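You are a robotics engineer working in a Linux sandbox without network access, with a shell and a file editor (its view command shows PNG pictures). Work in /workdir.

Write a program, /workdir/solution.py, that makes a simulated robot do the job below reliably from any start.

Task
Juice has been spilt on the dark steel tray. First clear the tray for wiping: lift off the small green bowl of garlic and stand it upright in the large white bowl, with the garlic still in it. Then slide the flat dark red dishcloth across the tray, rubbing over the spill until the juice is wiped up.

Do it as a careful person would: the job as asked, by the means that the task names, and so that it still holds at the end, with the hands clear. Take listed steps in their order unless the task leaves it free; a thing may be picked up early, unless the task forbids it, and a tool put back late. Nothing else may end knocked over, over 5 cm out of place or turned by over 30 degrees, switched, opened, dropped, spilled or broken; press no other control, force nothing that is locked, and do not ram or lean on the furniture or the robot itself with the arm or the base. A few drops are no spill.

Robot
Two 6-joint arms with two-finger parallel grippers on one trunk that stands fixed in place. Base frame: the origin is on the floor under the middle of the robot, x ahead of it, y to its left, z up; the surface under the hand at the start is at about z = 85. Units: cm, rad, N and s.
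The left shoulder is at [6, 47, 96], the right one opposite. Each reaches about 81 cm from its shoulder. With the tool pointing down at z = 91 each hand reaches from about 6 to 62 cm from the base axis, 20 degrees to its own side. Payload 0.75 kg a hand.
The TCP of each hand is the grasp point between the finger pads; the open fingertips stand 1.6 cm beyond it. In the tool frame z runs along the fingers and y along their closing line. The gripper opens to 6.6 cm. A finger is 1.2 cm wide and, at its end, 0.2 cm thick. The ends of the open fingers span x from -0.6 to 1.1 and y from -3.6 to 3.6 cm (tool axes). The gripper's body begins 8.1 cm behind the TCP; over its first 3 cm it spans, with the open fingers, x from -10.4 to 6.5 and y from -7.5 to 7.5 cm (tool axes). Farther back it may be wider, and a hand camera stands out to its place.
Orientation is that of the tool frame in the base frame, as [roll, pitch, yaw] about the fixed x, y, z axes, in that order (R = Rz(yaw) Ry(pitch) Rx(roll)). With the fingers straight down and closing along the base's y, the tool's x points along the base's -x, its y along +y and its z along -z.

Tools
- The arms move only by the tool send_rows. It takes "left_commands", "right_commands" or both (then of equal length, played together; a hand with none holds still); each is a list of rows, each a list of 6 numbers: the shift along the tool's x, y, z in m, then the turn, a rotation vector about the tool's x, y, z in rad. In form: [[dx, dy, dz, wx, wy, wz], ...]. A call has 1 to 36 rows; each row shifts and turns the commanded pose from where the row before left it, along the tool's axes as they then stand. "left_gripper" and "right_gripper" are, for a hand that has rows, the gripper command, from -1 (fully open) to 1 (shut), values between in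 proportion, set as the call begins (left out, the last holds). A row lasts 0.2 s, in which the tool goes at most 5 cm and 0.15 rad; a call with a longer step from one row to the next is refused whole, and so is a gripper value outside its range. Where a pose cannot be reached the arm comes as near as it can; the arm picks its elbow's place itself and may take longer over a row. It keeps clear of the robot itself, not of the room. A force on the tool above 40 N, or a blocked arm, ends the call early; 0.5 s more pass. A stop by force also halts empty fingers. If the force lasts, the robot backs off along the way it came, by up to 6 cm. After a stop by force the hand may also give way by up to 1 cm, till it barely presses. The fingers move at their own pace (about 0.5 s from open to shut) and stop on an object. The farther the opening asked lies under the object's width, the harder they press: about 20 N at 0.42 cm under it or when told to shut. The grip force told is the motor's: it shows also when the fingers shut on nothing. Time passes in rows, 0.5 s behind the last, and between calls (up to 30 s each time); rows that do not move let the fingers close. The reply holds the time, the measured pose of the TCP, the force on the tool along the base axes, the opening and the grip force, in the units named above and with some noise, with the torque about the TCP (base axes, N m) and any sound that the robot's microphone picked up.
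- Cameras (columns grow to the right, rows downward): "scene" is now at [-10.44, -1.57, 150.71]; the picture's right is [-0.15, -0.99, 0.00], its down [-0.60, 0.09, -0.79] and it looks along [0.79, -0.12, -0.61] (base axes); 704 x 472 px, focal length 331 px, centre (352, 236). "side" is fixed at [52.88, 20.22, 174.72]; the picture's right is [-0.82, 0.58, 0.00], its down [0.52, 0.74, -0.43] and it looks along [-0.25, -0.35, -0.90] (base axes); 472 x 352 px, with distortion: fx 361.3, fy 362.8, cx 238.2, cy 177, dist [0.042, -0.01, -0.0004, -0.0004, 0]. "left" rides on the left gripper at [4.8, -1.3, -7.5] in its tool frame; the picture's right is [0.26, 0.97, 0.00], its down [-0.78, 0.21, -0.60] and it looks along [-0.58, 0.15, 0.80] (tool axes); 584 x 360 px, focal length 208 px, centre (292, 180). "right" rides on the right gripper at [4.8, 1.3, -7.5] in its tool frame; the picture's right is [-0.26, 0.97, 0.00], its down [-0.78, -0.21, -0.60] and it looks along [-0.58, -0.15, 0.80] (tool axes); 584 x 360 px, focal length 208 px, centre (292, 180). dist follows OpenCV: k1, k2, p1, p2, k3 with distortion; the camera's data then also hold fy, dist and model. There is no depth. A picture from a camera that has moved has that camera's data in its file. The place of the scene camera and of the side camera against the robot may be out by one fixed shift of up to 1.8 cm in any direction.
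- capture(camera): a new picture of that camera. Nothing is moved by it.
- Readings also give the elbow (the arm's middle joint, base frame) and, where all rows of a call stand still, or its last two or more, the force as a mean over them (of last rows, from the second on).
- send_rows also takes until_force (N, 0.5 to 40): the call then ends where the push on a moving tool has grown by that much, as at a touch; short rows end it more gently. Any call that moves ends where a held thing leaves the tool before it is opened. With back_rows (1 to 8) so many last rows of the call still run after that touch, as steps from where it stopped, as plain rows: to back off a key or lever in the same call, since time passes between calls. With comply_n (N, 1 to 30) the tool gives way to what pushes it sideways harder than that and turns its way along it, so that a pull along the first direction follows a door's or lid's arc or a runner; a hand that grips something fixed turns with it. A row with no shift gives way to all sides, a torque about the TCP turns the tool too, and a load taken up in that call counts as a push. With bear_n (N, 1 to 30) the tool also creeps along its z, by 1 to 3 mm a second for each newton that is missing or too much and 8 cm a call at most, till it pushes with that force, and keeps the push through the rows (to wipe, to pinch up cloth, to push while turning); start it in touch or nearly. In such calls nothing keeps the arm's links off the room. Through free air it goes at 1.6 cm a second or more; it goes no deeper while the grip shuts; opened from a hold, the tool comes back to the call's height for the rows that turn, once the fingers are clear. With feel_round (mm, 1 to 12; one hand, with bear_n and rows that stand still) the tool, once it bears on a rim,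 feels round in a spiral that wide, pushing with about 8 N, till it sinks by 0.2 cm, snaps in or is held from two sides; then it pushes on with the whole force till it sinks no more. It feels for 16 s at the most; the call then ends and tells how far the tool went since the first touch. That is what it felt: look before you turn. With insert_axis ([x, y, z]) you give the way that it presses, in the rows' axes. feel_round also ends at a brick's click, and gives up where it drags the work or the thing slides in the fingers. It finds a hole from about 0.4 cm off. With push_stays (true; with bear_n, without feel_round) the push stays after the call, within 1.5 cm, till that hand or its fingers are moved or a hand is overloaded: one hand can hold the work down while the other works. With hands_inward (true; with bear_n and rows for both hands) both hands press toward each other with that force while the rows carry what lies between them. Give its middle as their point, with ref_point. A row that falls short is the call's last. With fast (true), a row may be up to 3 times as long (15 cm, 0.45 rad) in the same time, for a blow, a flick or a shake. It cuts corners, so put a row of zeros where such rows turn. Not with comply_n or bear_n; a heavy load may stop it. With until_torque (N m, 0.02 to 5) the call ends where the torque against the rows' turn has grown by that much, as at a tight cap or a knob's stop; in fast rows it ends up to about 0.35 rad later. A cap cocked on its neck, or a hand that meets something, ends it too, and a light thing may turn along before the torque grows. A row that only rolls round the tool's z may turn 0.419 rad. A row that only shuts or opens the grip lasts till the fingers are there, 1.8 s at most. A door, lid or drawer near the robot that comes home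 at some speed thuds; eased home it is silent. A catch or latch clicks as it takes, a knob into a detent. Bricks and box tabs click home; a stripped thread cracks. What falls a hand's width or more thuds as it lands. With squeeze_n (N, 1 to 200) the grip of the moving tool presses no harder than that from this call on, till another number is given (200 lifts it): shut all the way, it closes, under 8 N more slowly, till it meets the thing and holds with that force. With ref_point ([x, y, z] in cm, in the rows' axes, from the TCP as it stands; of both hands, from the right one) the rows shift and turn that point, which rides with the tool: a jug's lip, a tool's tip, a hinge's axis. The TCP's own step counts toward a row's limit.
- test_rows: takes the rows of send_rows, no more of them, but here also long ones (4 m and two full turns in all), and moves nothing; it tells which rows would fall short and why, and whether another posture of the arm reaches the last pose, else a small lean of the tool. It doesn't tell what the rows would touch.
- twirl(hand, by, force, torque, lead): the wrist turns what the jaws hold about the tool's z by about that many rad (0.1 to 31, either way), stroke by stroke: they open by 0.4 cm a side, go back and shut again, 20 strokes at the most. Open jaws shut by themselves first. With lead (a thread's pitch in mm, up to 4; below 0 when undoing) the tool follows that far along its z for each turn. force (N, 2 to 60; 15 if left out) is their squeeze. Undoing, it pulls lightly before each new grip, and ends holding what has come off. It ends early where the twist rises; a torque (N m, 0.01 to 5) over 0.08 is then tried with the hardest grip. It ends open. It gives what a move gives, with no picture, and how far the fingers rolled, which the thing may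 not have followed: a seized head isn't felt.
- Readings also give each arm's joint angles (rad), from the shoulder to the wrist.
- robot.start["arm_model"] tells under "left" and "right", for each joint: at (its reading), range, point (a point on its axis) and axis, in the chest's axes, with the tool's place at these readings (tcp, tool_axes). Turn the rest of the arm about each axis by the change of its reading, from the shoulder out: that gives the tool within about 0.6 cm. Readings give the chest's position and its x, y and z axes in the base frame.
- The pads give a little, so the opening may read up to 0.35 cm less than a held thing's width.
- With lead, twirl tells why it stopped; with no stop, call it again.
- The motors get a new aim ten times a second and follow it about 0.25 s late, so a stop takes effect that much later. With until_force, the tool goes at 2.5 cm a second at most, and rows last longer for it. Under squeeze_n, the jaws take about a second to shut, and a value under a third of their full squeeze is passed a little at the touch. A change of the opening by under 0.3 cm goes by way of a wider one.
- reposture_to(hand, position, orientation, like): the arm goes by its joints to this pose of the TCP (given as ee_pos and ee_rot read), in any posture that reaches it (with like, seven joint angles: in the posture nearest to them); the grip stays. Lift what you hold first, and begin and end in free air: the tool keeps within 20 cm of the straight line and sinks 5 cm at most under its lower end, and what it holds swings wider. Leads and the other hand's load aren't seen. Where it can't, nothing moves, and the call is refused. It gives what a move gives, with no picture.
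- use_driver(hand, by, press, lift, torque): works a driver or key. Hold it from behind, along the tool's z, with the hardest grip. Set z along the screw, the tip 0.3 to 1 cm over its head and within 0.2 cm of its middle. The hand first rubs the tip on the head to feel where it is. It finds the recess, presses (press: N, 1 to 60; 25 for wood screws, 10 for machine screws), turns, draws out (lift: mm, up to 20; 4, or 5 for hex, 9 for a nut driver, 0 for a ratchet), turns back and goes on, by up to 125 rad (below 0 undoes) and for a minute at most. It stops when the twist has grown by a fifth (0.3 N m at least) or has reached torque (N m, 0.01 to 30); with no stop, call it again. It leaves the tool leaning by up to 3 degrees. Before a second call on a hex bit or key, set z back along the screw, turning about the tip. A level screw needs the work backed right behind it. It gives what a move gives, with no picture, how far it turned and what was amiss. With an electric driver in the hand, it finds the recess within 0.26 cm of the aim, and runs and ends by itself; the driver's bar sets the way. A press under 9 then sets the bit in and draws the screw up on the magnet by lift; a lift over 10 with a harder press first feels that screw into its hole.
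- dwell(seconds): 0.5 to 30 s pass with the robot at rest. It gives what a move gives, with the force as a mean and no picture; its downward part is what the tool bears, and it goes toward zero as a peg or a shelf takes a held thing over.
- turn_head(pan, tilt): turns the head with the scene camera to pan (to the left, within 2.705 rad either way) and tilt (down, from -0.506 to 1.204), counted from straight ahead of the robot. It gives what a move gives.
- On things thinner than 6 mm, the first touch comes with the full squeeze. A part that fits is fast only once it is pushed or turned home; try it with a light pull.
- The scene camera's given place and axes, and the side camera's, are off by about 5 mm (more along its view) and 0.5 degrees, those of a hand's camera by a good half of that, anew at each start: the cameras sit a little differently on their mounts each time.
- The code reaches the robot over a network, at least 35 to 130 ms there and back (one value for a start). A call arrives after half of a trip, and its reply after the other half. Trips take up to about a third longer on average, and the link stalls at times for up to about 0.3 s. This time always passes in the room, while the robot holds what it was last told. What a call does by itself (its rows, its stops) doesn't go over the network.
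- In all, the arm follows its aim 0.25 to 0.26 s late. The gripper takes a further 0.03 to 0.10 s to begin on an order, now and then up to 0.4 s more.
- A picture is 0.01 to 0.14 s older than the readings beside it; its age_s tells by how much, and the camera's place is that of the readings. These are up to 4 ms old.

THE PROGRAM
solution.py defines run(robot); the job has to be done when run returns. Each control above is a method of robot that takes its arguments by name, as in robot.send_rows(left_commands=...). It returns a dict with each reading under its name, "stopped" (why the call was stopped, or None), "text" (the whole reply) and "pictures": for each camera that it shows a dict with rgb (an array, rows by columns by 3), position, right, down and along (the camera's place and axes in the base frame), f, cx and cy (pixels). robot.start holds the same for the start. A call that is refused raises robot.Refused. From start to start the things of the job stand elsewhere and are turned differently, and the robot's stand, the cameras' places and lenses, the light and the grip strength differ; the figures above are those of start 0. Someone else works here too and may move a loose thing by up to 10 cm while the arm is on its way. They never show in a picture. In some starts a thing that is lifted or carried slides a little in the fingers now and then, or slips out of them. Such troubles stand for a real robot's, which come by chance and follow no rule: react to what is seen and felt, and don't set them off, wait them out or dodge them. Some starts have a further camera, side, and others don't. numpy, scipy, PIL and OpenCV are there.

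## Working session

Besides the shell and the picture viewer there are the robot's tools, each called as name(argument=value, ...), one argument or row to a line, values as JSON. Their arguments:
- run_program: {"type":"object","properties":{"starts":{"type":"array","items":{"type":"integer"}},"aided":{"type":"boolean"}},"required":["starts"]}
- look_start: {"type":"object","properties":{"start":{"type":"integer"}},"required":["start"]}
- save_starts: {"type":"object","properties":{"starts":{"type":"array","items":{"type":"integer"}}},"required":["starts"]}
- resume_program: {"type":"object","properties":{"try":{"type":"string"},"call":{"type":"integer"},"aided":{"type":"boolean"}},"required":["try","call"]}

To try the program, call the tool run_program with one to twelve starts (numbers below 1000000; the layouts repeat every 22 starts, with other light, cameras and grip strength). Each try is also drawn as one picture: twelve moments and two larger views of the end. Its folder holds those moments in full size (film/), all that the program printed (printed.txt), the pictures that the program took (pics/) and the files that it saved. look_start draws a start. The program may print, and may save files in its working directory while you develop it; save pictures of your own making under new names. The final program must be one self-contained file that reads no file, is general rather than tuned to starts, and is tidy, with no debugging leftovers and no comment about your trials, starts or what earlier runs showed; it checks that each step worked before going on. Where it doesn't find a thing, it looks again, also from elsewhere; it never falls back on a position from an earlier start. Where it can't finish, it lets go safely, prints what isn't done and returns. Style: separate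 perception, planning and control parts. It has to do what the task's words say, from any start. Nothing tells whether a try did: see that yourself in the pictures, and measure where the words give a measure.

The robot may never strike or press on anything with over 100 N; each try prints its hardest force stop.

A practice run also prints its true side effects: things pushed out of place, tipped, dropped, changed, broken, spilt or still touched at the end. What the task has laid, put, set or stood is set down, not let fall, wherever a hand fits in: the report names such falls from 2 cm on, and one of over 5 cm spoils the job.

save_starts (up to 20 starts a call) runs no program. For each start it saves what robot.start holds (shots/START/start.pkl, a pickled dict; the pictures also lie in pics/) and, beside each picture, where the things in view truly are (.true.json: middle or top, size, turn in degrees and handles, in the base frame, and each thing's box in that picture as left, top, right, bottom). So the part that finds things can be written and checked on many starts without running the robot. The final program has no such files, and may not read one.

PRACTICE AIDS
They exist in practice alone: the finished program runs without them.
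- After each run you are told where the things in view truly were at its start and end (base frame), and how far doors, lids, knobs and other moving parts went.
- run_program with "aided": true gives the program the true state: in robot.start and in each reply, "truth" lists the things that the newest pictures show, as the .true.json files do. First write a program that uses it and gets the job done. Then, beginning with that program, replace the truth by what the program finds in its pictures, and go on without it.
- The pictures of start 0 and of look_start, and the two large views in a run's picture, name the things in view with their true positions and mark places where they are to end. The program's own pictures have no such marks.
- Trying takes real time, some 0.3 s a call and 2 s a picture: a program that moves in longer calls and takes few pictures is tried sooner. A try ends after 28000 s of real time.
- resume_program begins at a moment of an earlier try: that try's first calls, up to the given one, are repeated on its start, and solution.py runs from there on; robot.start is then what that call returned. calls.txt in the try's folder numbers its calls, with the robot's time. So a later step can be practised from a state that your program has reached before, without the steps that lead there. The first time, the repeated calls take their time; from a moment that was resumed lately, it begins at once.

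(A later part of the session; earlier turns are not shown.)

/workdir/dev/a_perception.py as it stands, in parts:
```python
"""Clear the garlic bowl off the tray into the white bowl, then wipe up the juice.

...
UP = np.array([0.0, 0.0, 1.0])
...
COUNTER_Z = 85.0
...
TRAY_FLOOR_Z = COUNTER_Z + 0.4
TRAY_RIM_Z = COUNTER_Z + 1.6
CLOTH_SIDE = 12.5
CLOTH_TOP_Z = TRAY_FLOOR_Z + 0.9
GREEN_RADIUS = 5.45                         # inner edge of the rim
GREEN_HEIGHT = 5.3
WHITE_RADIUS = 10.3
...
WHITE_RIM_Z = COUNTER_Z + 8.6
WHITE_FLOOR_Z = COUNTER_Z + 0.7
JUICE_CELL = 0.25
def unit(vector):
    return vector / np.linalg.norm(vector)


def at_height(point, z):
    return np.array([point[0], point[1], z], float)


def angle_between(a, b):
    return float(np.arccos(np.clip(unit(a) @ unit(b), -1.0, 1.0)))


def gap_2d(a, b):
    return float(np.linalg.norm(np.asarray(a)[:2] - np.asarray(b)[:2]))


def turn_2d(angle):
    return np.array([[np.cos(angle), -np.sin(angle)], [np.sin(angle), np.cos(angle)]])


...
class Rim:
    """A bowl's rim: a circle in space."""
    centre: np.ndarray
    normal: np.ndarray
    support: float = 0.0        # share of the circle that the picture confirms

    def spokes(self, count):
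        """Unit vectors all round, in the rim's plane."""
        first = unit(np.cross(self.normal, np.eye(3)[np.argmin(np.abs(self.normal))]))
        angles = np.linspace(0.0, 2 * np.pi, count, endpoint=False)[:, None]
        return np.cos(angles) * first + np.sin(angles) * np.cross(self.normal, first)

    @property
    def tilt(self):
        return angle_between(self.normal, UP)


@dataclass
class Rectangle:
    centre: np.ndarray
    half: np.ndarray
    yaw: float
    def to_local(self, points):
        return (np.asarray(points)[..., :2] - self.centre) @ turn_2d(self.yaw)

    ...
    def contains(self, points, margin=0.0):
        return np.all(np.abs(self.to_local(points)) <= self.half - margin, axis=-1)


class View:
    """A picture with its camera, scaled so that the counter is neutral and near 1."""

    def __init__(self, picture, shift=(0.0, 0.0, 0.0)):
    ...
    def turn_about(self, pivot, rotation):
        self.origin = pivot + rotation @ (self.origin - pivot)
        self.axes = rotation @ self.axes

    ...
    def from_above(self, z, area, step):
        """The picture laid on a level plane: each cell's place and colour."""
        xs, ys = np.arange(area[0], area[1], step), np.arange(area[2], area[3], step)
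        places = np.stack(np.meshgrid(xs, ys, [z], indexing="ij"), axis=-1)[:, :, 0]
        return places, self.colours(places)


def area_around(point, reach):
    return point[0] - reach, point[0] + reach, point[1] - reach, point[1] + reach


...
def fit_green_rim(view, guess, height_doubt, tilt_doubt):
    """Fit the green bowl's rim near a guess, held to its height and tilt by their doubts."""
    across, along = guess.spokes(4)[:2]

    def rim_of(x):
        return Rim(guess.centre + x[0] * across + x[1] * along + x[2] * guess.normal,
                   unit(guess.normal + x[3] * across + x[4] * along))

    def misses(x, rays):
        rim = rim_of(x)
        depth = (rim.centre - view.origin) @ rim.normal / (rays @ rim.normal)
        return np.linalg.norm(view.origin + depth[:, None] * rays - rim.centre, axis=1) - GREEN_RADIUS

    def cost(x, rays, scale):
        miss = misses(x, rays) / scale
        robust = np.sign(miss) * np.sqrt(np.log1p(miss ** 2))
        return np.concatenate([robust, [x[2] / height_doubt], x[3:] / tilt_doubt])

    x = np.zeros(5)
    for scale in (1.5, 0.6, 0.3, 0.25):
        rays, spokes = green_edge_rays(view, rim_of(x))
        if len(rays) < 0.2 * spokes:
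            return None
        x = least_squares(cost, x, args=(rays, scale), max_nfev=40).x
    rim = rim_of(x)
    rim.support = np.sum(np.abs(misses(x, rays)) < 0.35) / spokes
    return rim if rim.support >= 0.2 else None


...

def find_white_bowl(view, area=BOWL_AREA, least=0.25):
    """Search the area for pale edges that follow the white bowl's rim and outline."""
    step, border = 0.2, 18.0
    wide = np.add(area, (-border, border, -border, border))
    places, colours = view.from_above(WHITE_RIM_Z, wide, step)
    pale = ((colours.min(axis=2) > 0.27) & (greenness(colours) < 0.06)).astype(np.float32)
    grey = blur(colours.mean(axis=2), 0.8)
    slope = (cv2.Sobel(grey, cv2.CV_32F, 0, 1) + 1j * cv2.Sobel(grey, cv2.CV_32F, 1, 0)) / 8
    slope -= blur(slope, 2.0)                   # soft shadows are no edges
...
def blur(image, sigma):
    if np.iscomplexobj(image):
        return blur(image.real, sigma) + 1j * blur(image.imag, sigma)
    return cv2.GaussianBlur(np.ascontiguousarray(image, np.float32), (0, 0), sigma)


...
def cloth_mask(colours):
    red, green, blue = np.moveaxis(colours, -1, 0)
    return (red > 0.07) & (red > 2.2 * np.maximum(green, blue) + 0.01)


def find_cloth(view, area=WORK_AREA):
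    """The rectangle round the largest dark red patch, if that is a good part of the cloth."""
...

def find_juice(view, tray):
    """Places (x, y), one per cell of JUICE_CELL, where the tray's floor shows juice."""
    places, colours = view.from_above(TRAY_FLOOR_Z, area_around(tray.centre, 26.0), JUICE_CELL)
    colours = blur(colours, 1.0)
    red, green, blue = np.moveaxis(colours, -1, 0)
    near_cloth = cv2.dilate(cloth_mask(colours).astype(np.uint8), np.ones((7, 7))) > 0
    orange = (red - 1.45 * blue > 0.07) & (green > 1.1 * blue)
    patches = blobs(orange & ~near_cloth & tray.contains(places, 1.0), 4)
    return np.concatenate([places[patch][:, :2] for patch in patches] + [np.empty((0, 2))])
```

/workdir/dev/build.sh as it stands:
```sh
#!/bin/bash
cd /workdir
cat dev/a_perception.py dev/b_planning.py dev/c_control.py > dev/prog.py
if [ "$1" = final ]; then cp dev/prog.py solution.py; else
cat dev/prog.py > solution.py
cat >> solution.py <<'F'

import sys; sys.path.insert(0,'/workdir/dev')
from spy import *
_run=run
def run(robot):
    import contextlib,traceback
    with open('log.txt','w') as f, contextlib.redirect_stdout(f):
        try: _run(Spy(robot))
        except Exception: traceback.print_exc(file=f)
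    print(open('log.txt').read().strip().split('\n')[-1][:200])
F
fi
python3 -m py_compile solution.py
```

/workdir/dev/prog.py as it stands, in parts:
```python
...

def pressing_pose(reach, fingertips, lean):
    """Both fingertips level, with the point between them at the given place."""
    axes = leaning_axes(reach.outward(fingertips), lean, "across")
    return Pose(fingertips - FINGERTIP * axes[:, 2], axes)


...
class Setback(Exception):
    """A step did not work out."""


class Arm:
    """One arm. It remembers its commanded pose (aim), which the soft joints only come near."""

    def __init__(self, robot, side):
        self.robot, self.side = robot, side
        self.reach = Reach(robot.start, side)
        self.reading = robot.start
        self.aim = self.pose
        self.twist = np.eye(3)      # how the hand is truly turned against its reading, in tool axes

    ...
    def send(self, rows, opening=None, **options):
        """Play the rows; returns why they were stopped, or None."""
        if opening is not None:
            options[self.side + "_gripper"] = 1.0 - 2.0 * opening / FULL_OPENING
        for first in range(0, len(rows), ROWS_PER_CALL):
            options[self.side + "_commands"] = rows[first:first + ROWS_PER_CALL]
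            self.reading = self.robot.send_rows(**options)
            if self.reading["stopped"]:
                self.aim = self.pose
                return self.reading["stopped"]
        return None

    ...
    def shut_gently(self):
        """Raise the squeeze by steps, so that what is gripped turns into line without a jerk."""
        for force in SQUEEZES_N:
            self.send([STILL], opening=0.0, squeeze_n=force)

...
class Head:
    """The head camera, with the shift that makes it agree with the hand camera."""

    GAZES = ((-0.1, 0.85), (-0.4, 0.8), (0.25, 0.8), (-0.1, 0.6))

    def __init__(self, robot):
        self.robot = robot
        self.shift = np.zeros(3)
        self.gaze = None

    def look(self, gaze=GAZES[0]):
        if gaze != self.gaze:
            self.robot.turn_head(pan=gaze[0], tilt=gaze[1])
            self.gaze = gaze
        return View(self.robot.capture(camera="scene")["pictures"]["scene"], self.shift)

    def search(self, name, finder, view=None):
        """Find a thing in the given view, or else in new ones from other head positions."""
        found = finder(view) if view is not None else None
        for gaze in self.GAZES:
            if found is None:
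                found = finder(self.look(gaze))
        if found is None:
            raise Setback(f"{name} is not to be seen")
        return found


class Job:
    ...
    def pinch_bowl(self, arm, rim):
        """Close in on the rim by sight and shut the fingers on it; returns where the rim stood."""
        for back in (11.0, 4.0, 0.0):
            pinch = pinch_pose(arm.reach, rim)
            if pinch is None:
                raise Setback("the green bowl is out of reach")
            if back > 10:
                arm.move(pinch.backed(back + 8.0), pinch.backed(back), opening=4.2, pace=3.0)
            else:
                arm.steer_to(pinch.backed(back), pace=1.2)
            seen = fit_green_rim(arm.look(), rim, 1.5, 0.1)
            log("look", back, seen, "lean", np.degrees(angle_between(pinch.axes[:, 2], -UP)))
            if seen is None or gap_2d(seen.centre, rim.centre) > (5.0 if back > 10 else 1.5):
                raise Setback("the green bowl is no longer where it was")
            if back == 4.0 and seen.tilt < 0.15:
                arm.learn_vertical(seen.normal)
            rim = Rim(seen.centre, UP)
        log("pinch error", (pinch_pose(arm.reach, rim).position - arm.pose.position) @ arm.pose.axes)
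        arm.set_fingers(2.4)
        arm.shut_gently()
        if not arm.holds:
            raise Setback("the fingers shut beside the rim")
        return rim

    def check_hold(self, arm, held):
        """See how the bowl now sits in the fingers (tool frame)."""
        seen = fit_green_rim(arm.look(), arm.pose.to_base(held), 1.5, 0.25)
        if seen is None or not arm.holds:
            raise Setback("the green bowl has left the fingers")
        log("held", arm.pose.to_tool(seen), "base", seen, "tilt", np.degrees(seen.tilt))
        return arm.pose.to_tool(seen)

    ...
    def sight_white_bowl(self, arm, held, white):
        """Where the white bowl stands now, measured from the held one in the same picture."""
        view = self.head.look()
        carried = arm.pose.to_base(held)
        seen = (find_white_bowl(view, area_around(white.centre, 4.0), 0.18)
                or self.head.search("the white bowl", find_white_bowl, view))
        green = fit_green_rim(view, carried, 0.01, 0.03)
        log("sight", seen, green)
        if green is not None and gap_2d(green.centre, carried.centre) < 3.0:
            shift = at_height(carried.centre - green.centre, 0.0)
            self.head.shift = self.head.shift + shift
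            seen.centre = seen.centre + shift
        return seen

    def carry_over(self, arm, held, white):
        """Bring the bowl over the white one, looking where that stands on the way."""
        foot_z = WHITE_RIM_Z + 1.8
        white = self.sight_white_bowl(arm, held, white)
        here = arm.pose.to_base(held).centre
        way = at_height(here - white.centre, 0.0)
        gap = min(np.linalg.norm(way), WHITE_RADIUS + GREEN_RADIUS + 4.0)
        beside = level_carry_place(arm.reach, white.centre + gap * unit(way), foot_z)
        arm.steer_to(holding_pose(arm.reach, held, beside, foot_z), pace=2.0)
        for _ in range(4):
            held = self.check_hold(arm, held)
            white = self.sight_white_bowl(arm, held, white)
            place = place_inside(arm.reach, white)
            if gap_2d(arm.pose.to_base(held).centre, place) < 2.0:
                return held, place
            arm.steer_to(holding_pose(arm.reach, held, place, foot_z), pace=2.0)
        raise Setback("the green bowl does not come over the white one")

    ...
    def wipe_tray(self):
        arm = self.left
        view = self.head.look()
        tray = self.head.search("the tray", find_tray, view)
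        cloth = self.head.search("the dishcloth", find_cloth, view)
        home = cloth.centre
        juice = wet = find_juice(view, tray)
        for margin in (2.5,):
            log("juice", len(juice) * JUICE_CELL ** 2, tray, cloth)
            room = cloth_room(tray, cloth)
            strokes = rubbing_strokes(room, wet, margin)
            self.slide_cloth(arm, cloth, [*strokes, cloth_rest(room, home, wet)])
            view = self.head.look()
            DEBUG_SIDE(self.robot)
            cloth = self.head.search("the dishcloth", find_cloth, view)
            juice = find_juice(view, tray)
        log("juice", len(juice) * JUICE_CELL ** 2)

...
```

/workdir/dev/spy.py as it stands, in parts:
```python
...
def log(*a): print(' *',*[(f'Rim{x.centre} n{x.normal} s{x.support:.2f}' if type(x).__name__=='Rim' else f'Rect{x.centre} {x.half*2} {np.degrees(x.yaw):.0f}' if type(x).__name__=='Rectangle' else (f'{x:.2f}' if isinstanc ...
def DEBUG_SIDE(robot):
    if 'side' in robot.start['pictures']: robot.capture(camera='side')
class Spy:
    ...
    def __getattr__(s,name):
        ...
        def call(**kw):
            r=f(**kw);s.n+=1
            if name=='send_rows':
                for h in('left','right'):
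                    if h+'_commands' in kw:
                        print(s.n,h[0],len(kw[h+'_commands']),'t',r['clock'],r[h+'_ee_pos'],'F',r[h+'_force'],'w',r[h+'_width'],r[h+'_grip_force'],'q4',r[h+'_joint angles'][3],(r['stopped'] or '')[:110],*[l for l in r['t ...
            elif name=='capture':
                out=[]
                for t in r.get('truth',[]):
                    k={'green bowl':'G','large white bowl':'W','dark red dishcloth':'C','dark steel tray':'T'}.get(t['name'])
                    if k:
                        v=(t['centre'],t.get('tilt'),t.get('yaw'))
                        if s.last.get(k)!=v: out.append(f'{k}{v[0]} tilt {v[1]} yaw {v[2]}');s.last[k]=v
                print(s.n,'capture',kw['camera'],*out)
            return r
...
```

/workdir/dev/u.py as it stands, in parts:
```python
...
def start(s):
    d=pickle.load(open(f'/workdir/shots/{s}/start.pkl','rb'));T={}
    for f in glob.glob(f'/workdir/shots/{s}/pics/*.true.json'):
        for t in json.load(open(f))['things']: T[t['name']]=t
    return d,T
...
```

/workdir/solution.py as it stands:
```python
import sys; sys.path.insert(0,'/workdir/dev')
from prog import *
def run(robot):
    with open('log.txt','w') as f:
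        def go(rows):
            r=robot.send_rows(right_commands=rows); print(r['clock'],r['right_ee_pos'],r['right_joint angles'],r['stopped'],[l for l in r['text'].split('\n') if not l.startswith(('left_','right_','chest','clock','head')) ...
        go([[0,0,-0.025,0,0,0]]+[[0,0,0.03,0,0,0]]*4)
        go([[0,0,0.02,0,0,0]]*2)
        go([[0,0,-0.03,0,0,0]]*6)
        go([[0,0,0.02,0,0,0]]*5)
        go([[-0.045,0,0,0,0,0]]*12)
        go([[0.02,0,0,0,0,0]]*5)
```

```bash
cd /workdir && python3 - <<'E'
p='/workdir/dev/a_perception.py';s=open(p).read()
s=s.replace('''    @property
    def tilt(self):
        return angle_between(self.normal, UP)
''','''    @property
    def tilt(self):
        return angle_between(self.normal, UP)

    @property
    def foot(self):
        """The middle of the green bowl's underside."""
        return self.centre - GREEN_HEIGHT * self.normal
''')
s=s.replace('''        return np.all(np.abs(self.to_local(points)) <= self.half - margin, axis=-1)
''','''        return np.all(np.abs(self.to_local(points)) <= self.half - margin, axis=-1)

    def grid(self):
        steps = [np.linspace(-half, half, 31) for half in self.half]
        return self.to_base(np.stack(np.meshgrid(*steps), axis=-1).reshape(-1, 2))
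''')
s=s.replace('''def find_white_bowl(''','''def shows_garlic(view, rim):
    """Whether a close view finds cream-coloured cloves over much of the bowl's white floor."""
    points = rim.foot + 1.2 * rim.normal + rim.spokes(36)[:, None] * np.linspace(0.5, 3.0, 8)[:, None]
    red, _, blue = np.moveaxis(view.colours(points), -1, 0)
    log("garlic", float(np.mean((red > 0.15) & (red > 1.12 * blue))))
    return np.mean((red > 0.15) & (red > 1.12 * blue)) > 0.2


def find_white_bowl(''')
s=s.replace('''def find_juice(''','''def shows_cloth_at(view, point):
    _, colours = view.from_above(CLOTH_TOP_Z, area_around(point, 2.5), 0.25)
    log("cloth share", float(cloth_mask(blur(colours, 1.0)).mean()))
    return cloth_mask(blur(colours, 1.0)).mean() > 0.25


def find_juice(''')
open(p,'w').write(s)
E
cat > dev/b_planning.py <<'E'


# --------------------------------------------------------------------------
# Planning
# --------------------------------------------------------------------------

WALL_SLOPE = np.radians(19.0)       # the green bowl's wall, from the vertical
BITE = 1.1                          # how far past the rim the TCP goes
FINGERTIP = 1.6                     # how far the fingertips stand beyond the TCP
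LEAST_ELBOW_BEND = 0.7              # a straighter arm reads its own friction as a large force
EASY_LEAN = np.radians(42.0)        # a pinch that leans farther tilts the bowl a good deal
MOST_LEAN = np.radians(54.0)
CLEAR_Z = COUNTER_Z + 21.0
PARK_Z = COUNTER_Z + 28.0


@dataclass
class Pose:
    position: np.ndarray
    axes: np.ndarray

    @property
    def lean(self):
        return angle_between(self.axes[:, 2], -UP)

    def shifted(self, shift):
        return Pose(self.position + shift, self.axes)

    def backed(self, distance):
        return self.shifted(-distance * self.axes[:, 2])

    def to_tool(self, rim):
        return Rim((rim.centre - self.position) @ self.axes, rim.normal @ self.axes, rim.support)

    def to_base(self, rim):
        return Rim(self.position + self.axes @ rim.centre, self.axes @ rim.normal, rim.support)


class Reach:
    """What one arm's links allow. The tool leans away from the shoulder to reach farther."""

    def __init__(self, start, side):
        model = start["arm_model"][side]
        shoulder, elbow, wrist = (np.array(model["point"][joint]) for joint in (1, 3, 5))
        self.shoulder = shoulder + start["chest position"]
        self.hand = np.linalg.norm(np.array(model["tcp"]) - wrist)
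        stretched = np.linalg.norm(elbow - shoulder) + np.linalg.norm(wrist - elbow)
        self.span = stretched * np.cos(LEAST_ELBOW_BEND / 2)

    def outward(self, point):
        return unit(at_height(point[:2] - self.shoulder[:2], 0.0))

    def distance(self, point):
        return gap_2d(point, self.shoulder)

    def farthest(self, z, lean):
        rise = z + self.hand * np.cos(lean) - self.shoulder[2]
        return np.sqrt(self.span ** 2 - rise ** 2) + self.hand * np.sin(lean)

    def lean_for(self, point, least):
        """The smallest lean from the given one on that reaches the point; MOST_LEAN if none does."""
        for lean in np.arange(least, MOST_LEAN, 0.01):
            if self.farthest(point[2], lean) >= self.distance(point):
                return lean
        return MOST_LEAN


def leaning_axes(outward, lean, closing):
    """Tool axes that lean outward, with the fingers closing 'along' that way or 'across' it."""
    z = np.sin(lean) * outward - np.cos(lean) * UP
    y = np.cos(lean) * outward + np.sin(lean) * UP if closing == "along" else np.cross(UP, outward)
    return np.column_stack([np.cross(y, z), y, z])


def way_to_park(reach, pose):
    """Up clear of the counter, then in near the shoulder, out of the head camera's view of the work."""
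    inward = -np.sign(reach.shoulder[1])
    park = Pose(at_height(reach.shoulder + (15.0, 7.0 * inward, 0.0), PARK_Z), np.diag([-1.0, 1.0, -1.0]))
    rise = CLEAR_Z - pose.position[2]
    if rise <= 0.0:
        return [park]
    drawn_in = np.clip(reach.distance(pose.position) - reach.farthest(CLEAR_Z, 0.1), 0.0, 0.7 * rise)
    return [pose.shifted(rise * UP - drawn_in * reach.outward(pose.position)), park]


def pinch_pose(reach, rim):
    """One finger inside the bowl and one outside, on the side nearest the shoulder."""
    outward = reach.outward(rim.centre)
    toward_centre = unit(outward - (outward @ rim.normal) * rim.normal)
    down_the_wall = np.sin(WALL_SLOPE) * toward_centre - np.cos(WALL_SLOPE) * rim.normal
    position = rim.centre - (GREEN_RADIUS + 0.15) * toward_centre + BITE * down_the_wall
    wall_lean = np.arctan2(down_the_wall @ outward, -down_the_wall[2])
    return Pose(position, leaning_axes(outward, reach.lean_for(position, max(wall_lean, 0.0)), "along"))


def opening_for_wall(pose, play):
    """The opening that leaves the standing bowl's wall so much play between the fingers."""
    return 0.4 + play + 3.0 * max(0.0, pose.lean - WALL_SLOPE)


def pinched_rim():
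    """Where the rim lies in the tool frame once the fingers have drawn the wall into line."""
    sine, cosine = np.sin(WALL_SLOPE), np.cos(WALL_SLOPE)
    centre = (GREEN_RADIUS + 0.15) * np.array([0.0, cosine, sine]) - (0.0, 0.0, BITE)
    return Rim(centre, np.array([0.0, sine, -cosine]))


def is_well_held(held):
    """Whether the fingertips still reach well down the wall, and the bowl has not swung round."""
    rim_at_fingers = held.centre @ held.normal / held.normal[2]
    log("overlap", float(FINGERTIP - rim_at_fingers))
    return FINGERTIP - rim_at_fingers > 1.4 and angle_between(held.normal, pinched_rim().normal) < 0.4


def holding_pose(reach, held, place, foot_z):
    """The pose that holds the bowl over a place with its foot at foot_z, as level as it can be."""
    outward = reach.outward(place)
    level_lean = np.clip(np.arctan2(held.normal[1], -held.normal[2]) - 0.04, 0.0, WALL_SLOPE + 0.05)
    sideways = Rotation.from_rotvec(np.clip(np.arcsin(held.normal[0]), -0.25, 0.25) * outward).as_matrix()
    for lean in np.arange(level_lean, MOST_LEAN, 0.01):
        axes = sideways @ leaning_axes(outward, lean, "along")
        pose = Pose(at_height(place, foot_z) - axes @ held.foot, axes)
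        if reach.distance(pose.position) <= reach.farthest(pose.position[2], lean):
            break
    return pose


def level_carry_place(reach, place, foot_z):
    """The place, drawn toward the shoulder as far as is needed to hold the bowl level there."""
    limit = reach.farthest(foot_z + GREEN_HEIGHT, WALL_SLOPE) + GREEN_RADIUS - 1.0
    return at_height(place, foot_z) - max(0.0, reach.distance(place) - limit) * reach.outward(place)


def place_beside(reach, white, bowl, foot_z):
    """Where the bowl, coming from its place, must have risen above the white bowl's rim."""
    gap = min(gap_2d(bowl, white.centre), WHITE_RADIUS + GREEN_RADIUS + 3.0)
    return level_carry_place(reach, white.centre + gap * unit(at_height(bowl - white.centre, 0.0)), foot_z)


def place_inside(reach, white):
    """A little beyond the white bowl's middle, which leaves the outer finger room at its rim."""
    return white.centre + 0.9 * reach.outward(white.centre)


def is_inside(green, white):
    return gap_2d(green.centre, white.centre) < WHITE_RADIUS - GREEN_RADIUS


def relay_place(reaches, tray, cloth, juice):
    """The free place on the tray that the farther of the two arms reaches best."""
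    places = Rectangle(tray.centre, tray.half - GREEN_RADIUS - 1.0, tray.yaw).grid()
    free = [place for place in places if not cloth.contains(place, -GREEN_RADIUS)
            and np.all(np.linalg.norm(juice - place, axis=1) > GREEN_RADIUS + 1.0)]
    return min(free, key=lambda place: max(reach.distance(place) for reach in reaches), default=None)


def cloth_room(tray, cloth):
    """Where the cloth's middle may go without the cloth riding up the tray's edge."""
    turn = np.abs(turn_2d(cloth.yaw - tray.yaw))
    return Rectangle(tray.centre, tray.half - turn @ np.full(2, CLOTH_SIDE / 2) - 2.0, tray.yaw)


def rubbing_strokes(room, wet, margin=2.5, lane_width=1.8):
    """Places for the cloth's middle: lanes to and fro over what is wet, lengthwise, then crosswise."""
    spots = room.to_local(wet)
    low = np.clip(spots.min(axis=0) - margin, -room.half, room.half)
    high = np.clip(spots.max(axis=0) + margin, -room.half, room.half)
    strokes = []
    for across in (0, 1):
        along = 1 - across
        count = int(np.ceil((high[across] - low[across]) / lane_width)) + 1
        ends = [low[along], high[along]]
        lanes = np.linspace(low[across], high[across], count)
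        for lane in lanes[::-1] if across else lanes:
            strokes += [(end, lane) if across else (lane, end) for end in ends]
            ends.reverse()
    return room.to_base(np.array(strokes))


def cloth_rest(room, home, wet):
    """The place nearest the cloth's own where it leaves all that was wet in plain view."""
    places = room.grid()
    gaps = np.abs(room.to_local(places)[:, None] - room.to_local(wet)).max(axis=2).min(axis=1)
    covered = np.maximum(0.0, CLOTH_SIDE / 2 + 3.0 - gaps)
    return places[np.argmin(np.linalg.norm(places - home, axis=1) + 10.0 * covered)]


def pressing_pose(reach, middle, lean):
    """Both fingertips level on the cloth, to either side of its middle."""
    axes = leaning_axes(reach.outward(middle), lean, "across")
    return Pose(at_height(middle, CLOTH_TOP_Z) - FINGERTIP * axes[:, 2], axes)


def rows_through(poses, pace, turn_pace=0.11):
    """Rows for send_rows that lead in straight lines from the first pose through the others."""
    rows = []
    for first, second in zip(poses, poses[1:]):
        shift = second.position - first.position
        turn = Rotation.from_matrix(first.axes.T @ second.axes).as_rotvec()
        count = int(np.ceil(max(np.linalg.norm(shift) / pace, np.linalg.norm(turn) / turn_pace, 1.0)))
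        for index in range(count):
            axes = first.axes @ Rotation.from_rotvec(turn * index / count).as_matrix()
            rows.append([float(value) for value in (*(shift @ axes / count / 100), *(turn / count))])
    return rows
E
cat > dev/c_control.py <<'E'


# --------------------------------------------------------------------------
# Control
# --------------------------------------------------------------------------

FULL_OPENING = 6.6
ROWS_PER_CALL = 36
STILL = [0.0] * 6
RISING_LAG = 2.5                    # how far a loaded arm stays below its aim when it rises
SQUEEZES_N = (3.0, 5.5, 7.5, 11.0, 16.0, 60.0)
TOUCH_N = 6.0
PRESS_N = 4.0
BOWL_ATTEMPTS = 10
WIPE_ATTEMPTS = 8
LEAST_ROUNDS = 2                    # the second round takes up drops too small for the head camera


class Setback(Exception):
    """A step did not work out."""


class Arm:
    """One arm. It remembers its commanded pose (aim), which the soft joints only come near."""

    def __init__(self, robot, side):
        self.robot, self.side = robot, side
        self.reach = Reach(robot.start, side)
        self.reading = robot.start
        self.aim = self.pose
        self.twist = None           # how the hand is truly turned against its reading, in tool axes

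    @property
    def pose(self):
        angles = self.reading[self.side + "_ee_rot"]
        return Pose(np.array(self.reading[self.side + "_ee_pos"], float),
                    Rotation.from_euler("xyz", angles).as_matrix())

    @property
    def holds(self):
        return self.reading[self.side + "_width"] > 0.12 and self.reading[self.side + "_grip_force"] > 5.0

    def send(self, rows, opening=None, **options):
        """Play the rows; returns why they ended early, or None."""
        if opening is not None:
            options[self.side + "_gripper"] = 1.0 - 2.0 * opening / FULL_OPENING
        for first in range(0, len(rows), ROWS_PER_CALL):
            options[self.side + "_commands"] = rows[first:first + ROWS_PER_CALL]
            try:
                self.reading = self.robot.send_rows(**options)
            except self.robot.Refused as refusal:
                self.aim = self.pose
                raise Setback(f"a move was refused: {refusal}") from refusal
            if self.reading["stopped"] or "out of reach" in self.reading["text"]:
                self.aim = self.pose
                return self.reading["stopped"] or "out of reach"
        return None

    def move(self, *poses, pace=2.5, **options):
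        rows = rows_through([self.aim, *poses], pace)
        self.aim = poses[-1]
        stopped = self.send(rows, **options)
        if stopped:
            raise Setback(f"the {self.side} arm's move ended early ({stopped})")

    def steer_to(self, pose, **options):
        """Go on to the pose, allowing for how far the arm now lags its aim."""
        self.move(pose.shifted(self.aim.position - self.pose.position), **options)

    def feel_down(self, depth):
        """Sink slowly by so much, or until something is touched."""
        start, self.aim = self.aim, self.aim.shifted(-depth * UP)
        self.send(rows_through([start, self.aim], 0.3), until_force=TOUCH_N)

    def set_fingers(self, opening):
        self.send([STILL] * 2, opening=opening)

    def shut_gently(self):
        """Raise the squeeze by steps, so that what is gripped turns into line without a jerk."""
        for force in SQUEEZES_N:
            self.send([STILL], opening=0.0, squeeze_n=force)

    def look(self):
        view = View(self.robot.capture(camera=self.side)["pictures"][self.side])
        if self.twist is not None:
            view.turn_about(self.pose.position, self.pose.axes @ self.twist @ self.pose.axes.T)
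        return view

    def learn_vertical(self, seen_up):
        """Correct the hand camera by the way in which it saw an upright thing lean."""
        self.twist = Rotation.from_rotvec(np.cross(seen_up, UP) @ self.pose.axes).as_matrix()

    def park(self):
        """Draw the fingers out of whatever they are at, then take the hand out of the way."""
        depth = COUNTER_Z + 14.0 - self.pose.position[2]
        if depth > 0.0:
            self.move(self.aim.shifted((depth + 1.0) * unit(UP - self.aim.axes[:, 2])), pace=1.2)
        way = way_to_park(self.reach, self.aim)
        if np.linalg.norm(self.pose.position - way[-1].position) > 4.0:
            self.move(*way, pace=3.5)


class Head:
    """The head camera, with the shift that makes it agree with the hand camera."""

    GAZES = ((-0.1, 0.85), (-0.4, 0.8), (0.25, 0.8), (-0.1, 0.6))      # pan, tilt

    def __init__(self, robot):
        self.robot = robot
        self.shift = np.zeros(3)
        self.gaze = None

    def look(self, gaze=GAZES[0]):
        if gaze != self.gaze:
            self.robot.turn_head(pan=gaze[0], tilt=gaze[1])
            self.gaze = gaze
        return View(self.robot.capture(camera="scene")["pictures"]["scene"], self.shift)

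    def search(self, name, finder, view):
        """Find a thing in the given view, or else in new ones with the head turned elsewhere."""
        found = finder(view)
        for gaze in self.GAZES:
            if found is None:
                found = finder(self.look(gaze))
        if found is None:
            raise Setback(f"{name} is not to be seen")
        return found

    def agree(self, seen, true):
        """Shift the camera so that what it saw at one place lies at the other; returns the shift."""
        shift = at_height(true[:2] - seen[:2], 0.0)
        self.shift = self.shift + shift
        return shift

    def survey_tray(self):
        view = self.look()
        DEBUG_SIDE(self.robot)
        tray = self.search("the tray", find_tray, view)
        return tray, self.search("the dishcloth", find_cloth, view), find_juice(view, tray)


class Carrier:
    """Handles the green bowl with one arm, by a pinch on its rim."""

    def __init__(self, arm, head):
        self.arm, self.head, self.reach = arm, head, arm.reach
        self.held = pinched_rim()   # the rim in the tool frame, as last seen

    @property
    def carried(self):
        return self.arm.pose.to_base(self.held)

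    def holding(self, place, foot_z):
        return holding_pose(self.reach, self.held, place, foot_z)

    def sight(self, rim, leeway):
        """The standing bowl's rim as the hand camera sees it, and whether garlic lies in it."""
        view = self.arm.look()
        seen = fit_green_rim(view, rim, 1.5, 0.1)
        log("look", seen, "lean", np.degrees(self.arm.aim.lean))
        if seen is None or gap_2d(seen.centre, rim.centre) > leeway:
            raise Setback("the green bowl is no longer where it was")
        if self.arm.twist is None and seen.tilt < 0.2:
            self.arm.learn_vertical(seen.normal)
            return self.sight(rim, leeway)
        if seen.tilt < 0.12:
            seen.normal = UP
        return seen, view

    def hover(self, rim):
        """Hold the hand over the bowl and look at it from there."""
        pinch = pinch_pose(self.reach, rim)
        self.arm.move(pinch.backed(19.0), pinch.backed(11.0), opening=opening_for_wall(pinch, 2.6), pace=3.0)
        return self.sight(rim, 5.0)

    def pinch(self, rim):
        """Close in on the rim by sight and shut the fingers on it."""
        for back in (4.0, 0.0):
            pinch = pinch_pose(self.reach, rim)
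            self.arm.steer_to(pinch.backed(back), opening=opening_for_wall(pinch, 2.6), pace=1.2)
            rim, _ = self.sight(rim, 1.5)
        miss = (pinch_pose(self.reach, rim).position - self.arm.pose.position) @ self.arm.pose.axes
        log("pinch error", miss)
        if np.abs(miss).max() > 0.6:
            self.arm.steer_to(pinch_pose(self.reach, rim), pace=0.6)
        self.arm.set_fingers(opening_for_wall(pinch, 1.2))
        self.arm.shut_gently()
        self.held = pinched_rim()
        if not self.arm.holds:
            raise Setback("the fingers shut beside the rim")

    def check_hold(self, firm=False):
        """See how the bowl now sits in the fingers."""
        seen = fit_green_rim(self.arm.look(), self.carried, 1.5, 0.25)
        if seen is None or not self.arm.holds:
            raise Setback("the green bowl has left the fingers")
        self.held = self.arm.pose.to_tool(seen)
        log("held", self.held, "base", seen, "tilt", np.degrees(seen.tilt))
        if firm and not is_well_held(self.held):
            raise Setback("the green bowl has slid in the fingers")

    def lift(self):
        """Lift the bowl just clear of the tray's edge and draw it in until it can be held level."""
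        self.arm.move(self.arm.aim.shifted(4.5 * UP - 1.5 * self.reach.outward(self.carried.centre)), pace=1.0)
        self.check_hold(firm=True)
        foot_z = max(TRAY_RIM_Z + 1.5, self.carried.foot[2])
        self.arm.steer_to(self.holding(level_carry_place(self.reach, self.carried.foot, foot_z), foot_z), pace=1.2)
        self.check_hold(firm=True)

    def sight_white_bowl(self, white):
        """Where the white bowl stands now, measured from the held one in the same picture."""
        view = self.head.look()
        seen = (find_white_bowl(view, area_around(white.centre, 4.0), 0.2)
                or self.head.search("the white bowl", find_white_bowl, view))
        green = fit_green_rim(view, self.carried, 0.01, 0.03)
        log("sight", seen, green)
        if green is not None and gap_2d(green.centre, self.carried.centre) < 3.0:
            seen.centre = seen.centre + self.head.agree(green.centre, self.carried.centre)
        return seen

    def carry_over(self, white):
        """Bring the bowl over the white one; returns the place to lower it to."""
        foot_z = WHITE_RIM_Z + 1.5 + RISING_LAG
        white = self.sight_white_bowl(white)
        way = [self.holding(place_beside(self.reach, white, self.carried.foot, foot_z), foot_z)]
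        for _ in range(4):
            self.arm.move(*way, self.holding(place_inside(self.reach, white), foot_z - 0.5))
            self.check_hold()
            white = self.sight_white_bowl(white)
            place, way = place_inside(self.reach, white), []
            if gap_2d(self.carried.foot, place) < 2.8:
                return place
        raise Setback("the green bowl does not come over the white one")

    def stand_in(self, white):
        """Carry the bowl into the white one; if that fails on the way, back to where it was lifted."""
        lifted = self.arm.aim
        try:
            place = self.carry_over(white)
        except Setback:
            if self.arm.holds:
                height = max(self.arm.aim.position[2], lifted.position[2])
                self.arm.move(Pose(at_height(lifted.position, height), lifted.axes), lifted)
            raise
        self.arm.move(self.holding(place, WHITE_FLOOR_Z + 4.5), pace=1.8)
        self.check_hold()
        self.stand_at(place, WHITE_FLOOR_Z)

    def stand_on_tray(self, place):
        self.arm.steer_to(self.holding(place, self.carried.foot[2]), pace=1.5)
        self.check_hold()
        self.arm.move(self.holding(place, TRAY_FLOOR_Z + 1.8), pace=0.6)
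        self.stand_at(place, TRAY_FLOOR_Z)

    def stand_at(self, place, floor_z):
        self.arm.steer_to(self.holding(place, floor_z + 1.8), pace=0.6)
        self.arm.look()
        self.let_go(floor_z)

    def let_go(self, floor_z=TRAY_FLOOR_Z):
        """Lower the bowl until it stands, if it is still held, and only then open the fingers."""
        for _ in range(3):
            height = self.carried.foot[2] - floor_z
            if self.arm.holds and height > 1.0:
                self.arm.feel_down(height + 1.4)
        self.arm.look()
        self.arm.set_fingers(opening_for_wall(self.arm.aim, 1.1))
        self.arm.look()


class Wiper:
    """Slides the cloth about the tray under the open fingertips of one hand."""

    def __init__(self, arm):
        self.arm = arm

    def press(self, cloth, lean):
        """Come down by sight on the cloth's middle."""
        middle = cloth.centre
        for back, leeway in ((11.0, 4.0), (5.0, 2.0)):
            press = pressing_pose(self.arm.reach, middle, lean)
            self.arm.move(press.backed(back + 3.0), press.backed(back), opening=5.0, pace=3.5)
            seen = find_cloth(self.arm.look(), area_around(middle, 22.0))
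            log("cloth", seen)
            if seen is None or gap_2d(seen.centre, middle) > leeway:
                raise Setback("the dishcloth is no longer where it was")
            middle = seen.centre
        self.arm.steer_to(pressing_pose(self.arm.reach, middle, lean).backed(1.5), pace=1.0)
        self.arm.send([STILL] * 10, bear_n=PRESS_N)

    def check_cloth(self):
        pose = self.arm.pose
        if not shows_cloth_at(self.arm.look(), pose.position + 2.0 * pose.axes[:, 0]):
            raise Setback("the dishcloth is not under the fingertips")

    def slide(self, cloth, places):
        """Lead the cloth's middle through the places, and see that it comes along."""
        farthest = max([cloth.centre, *places], key=self.arm.reach.distance)
        self.press(cloth, self.arm.reach.lean_for(at_height(farthest, CLOTH_TOP_Z + 8.0), np.radians(15.0)))
        log("pressing", self.arm.pose.position, np.degrees(self.arm.aim.lean))
        self.check_cloth()
        poses = [self.arm.aim.shifted(at_height(place - cloth.centre, 0.0)) for place in places]
        for leg in (poses[:1], poses[1:]):
            self.arm.move(*leg, pace=1.5, bear_n=PRESS_N)
            self.check_cloth()

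    def lift_off(self):
        """Take the fingertips off the cloth; pressing has left the aim deeper than it was sent."""
        if self.arm.pose.position[2] < CLOTH_TOP_Z + 4.0:
            self.arm.move(self.arm.aim.backed(9.0), pace=1.5)
            self.arm.aim = Pose(self.arm.pose.position + 0.8 * UP, self.arm.aim.axes)


class Job:
    def __init__(self, robot):
        self.robot = robot
        self.head = Head(robot)
        self.left, self.right = (Carrier(Arm(robot, side), self.head) for side in ("left", "right"))
        self.wiper = Wiper(self.left.arm)
        self.wiping = False

    def clear_hands(self):
        """Set down and let go whatever is held, and park both hands."""
        if self.wiping:
            self.wiper.lift_off()
        for carrier in (self.left, self.right):
            if carrier.arm.reading[carrier.arm.side + "_width"] < 1.0:
                carrier.let_go()
            carrier.arm.park()

    def repeat(self, step, attempts):
        """Take a step, each time from parked hands, until it finds its work done."""
        trouble = "the attempts ran out"
        for _ in range(attempts):
            try:
                self.clear_hands()
                if step():
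                    return
            except Setback as setback:
                trouble = setback
                print(f"Starting the step again: {setback}.")
        raise Setback(trouble)

    def bowl_step(self):
        """Find the green bowl standing in the white one, or else bring it on its way there."""
        view = self.head.look()
        DEBUG_SIDE(self.robot)
        green = self.head.search("the green bowl", find_green_bowl, view)
        white = self.head.search("the white bowl", find_white_bowl, view)
        log("scene", green, white)
        right_lean, left_lean = (pinch_pose(carrier.reach, green).lean for carrier in (self.right, self.left))
        relay = right_lean > EASY_LEAN and left_lean < right_lean - 0.15
        place = self.plan_relay(green) if relay else None
        carrier = self.right if place is None else self.left
        seen, close_view = carrier.hover(green)
        shift = self.head.agree(green.centre, seen.centre)
        white.centre = white.centre + shift
        log("shift", self.head.shift, "relay", place)
        self.has_garlic = shows_garlic(close_view, seen)
        if is_inside(seen, white) and seen.tilt < 0.2:
            return True
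        if pinch_pose(carrier.reach, seen).lean >= MOST_LEAN - 0.001:
            raise Setback("the green bowl is out of reach")
        carrier.pinch(seen)
        carrier.lift()
        if place is None:
            carrier.stand_in(white)
        else:
            carrier.stand_on_tray(place + shift[:2])
        return False

    def plan_relay(self, green):
        """A place where the left arm can leave the bowl nearer to the right one, or None."""
        place = relay_place((self.left.reach, self.right.reach), *self.head.survey_tray())
        nearer = place is not None and self.right.reach.distance(place) < self.right.reach.distance(green.centre) - 2.5
        return place if nearer else None

    def wipe_step(self):
        """Find the tray wiped clean, or else rub over what is wet once more."""
        tray, cloth, juice = self.head.survey_tray()
        log("juice", len(juice) * JUICE_CELL ** 2, tray, cloth)
        if self.rounds >= LEAST_ROUNDS and len(juice) == 0:
            return True
        if self.rounds == 0:
            self.home = cloth.centre
            self.wet = juice if len(juice) else cloth.centre[None]
        self.wet = np.concatenate([self.wet, juice])
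        room = cloth_room(tray, cloth)
        strokes = rubbing_strokes(room, self.wet if self.rounds < LEAST_ROUNDS else juice)
        self.wiper.slide(cloth, [*strokes, cloth_rest(room, self.home, self.wet)])
        self.rounds += 1
        return False


def run(robot):
    job = Job(robot)
    job.repeat(job.bowl_step, BOWL_ATTEMPTS)
    job.wiping, job.rounds = True, 0
    job.repeat(job.wipe_step, WIPE_ATTEMPTS)
    print("Done", job.has_garlic)
E
dev/build.sh
```

```text
(no output)
```

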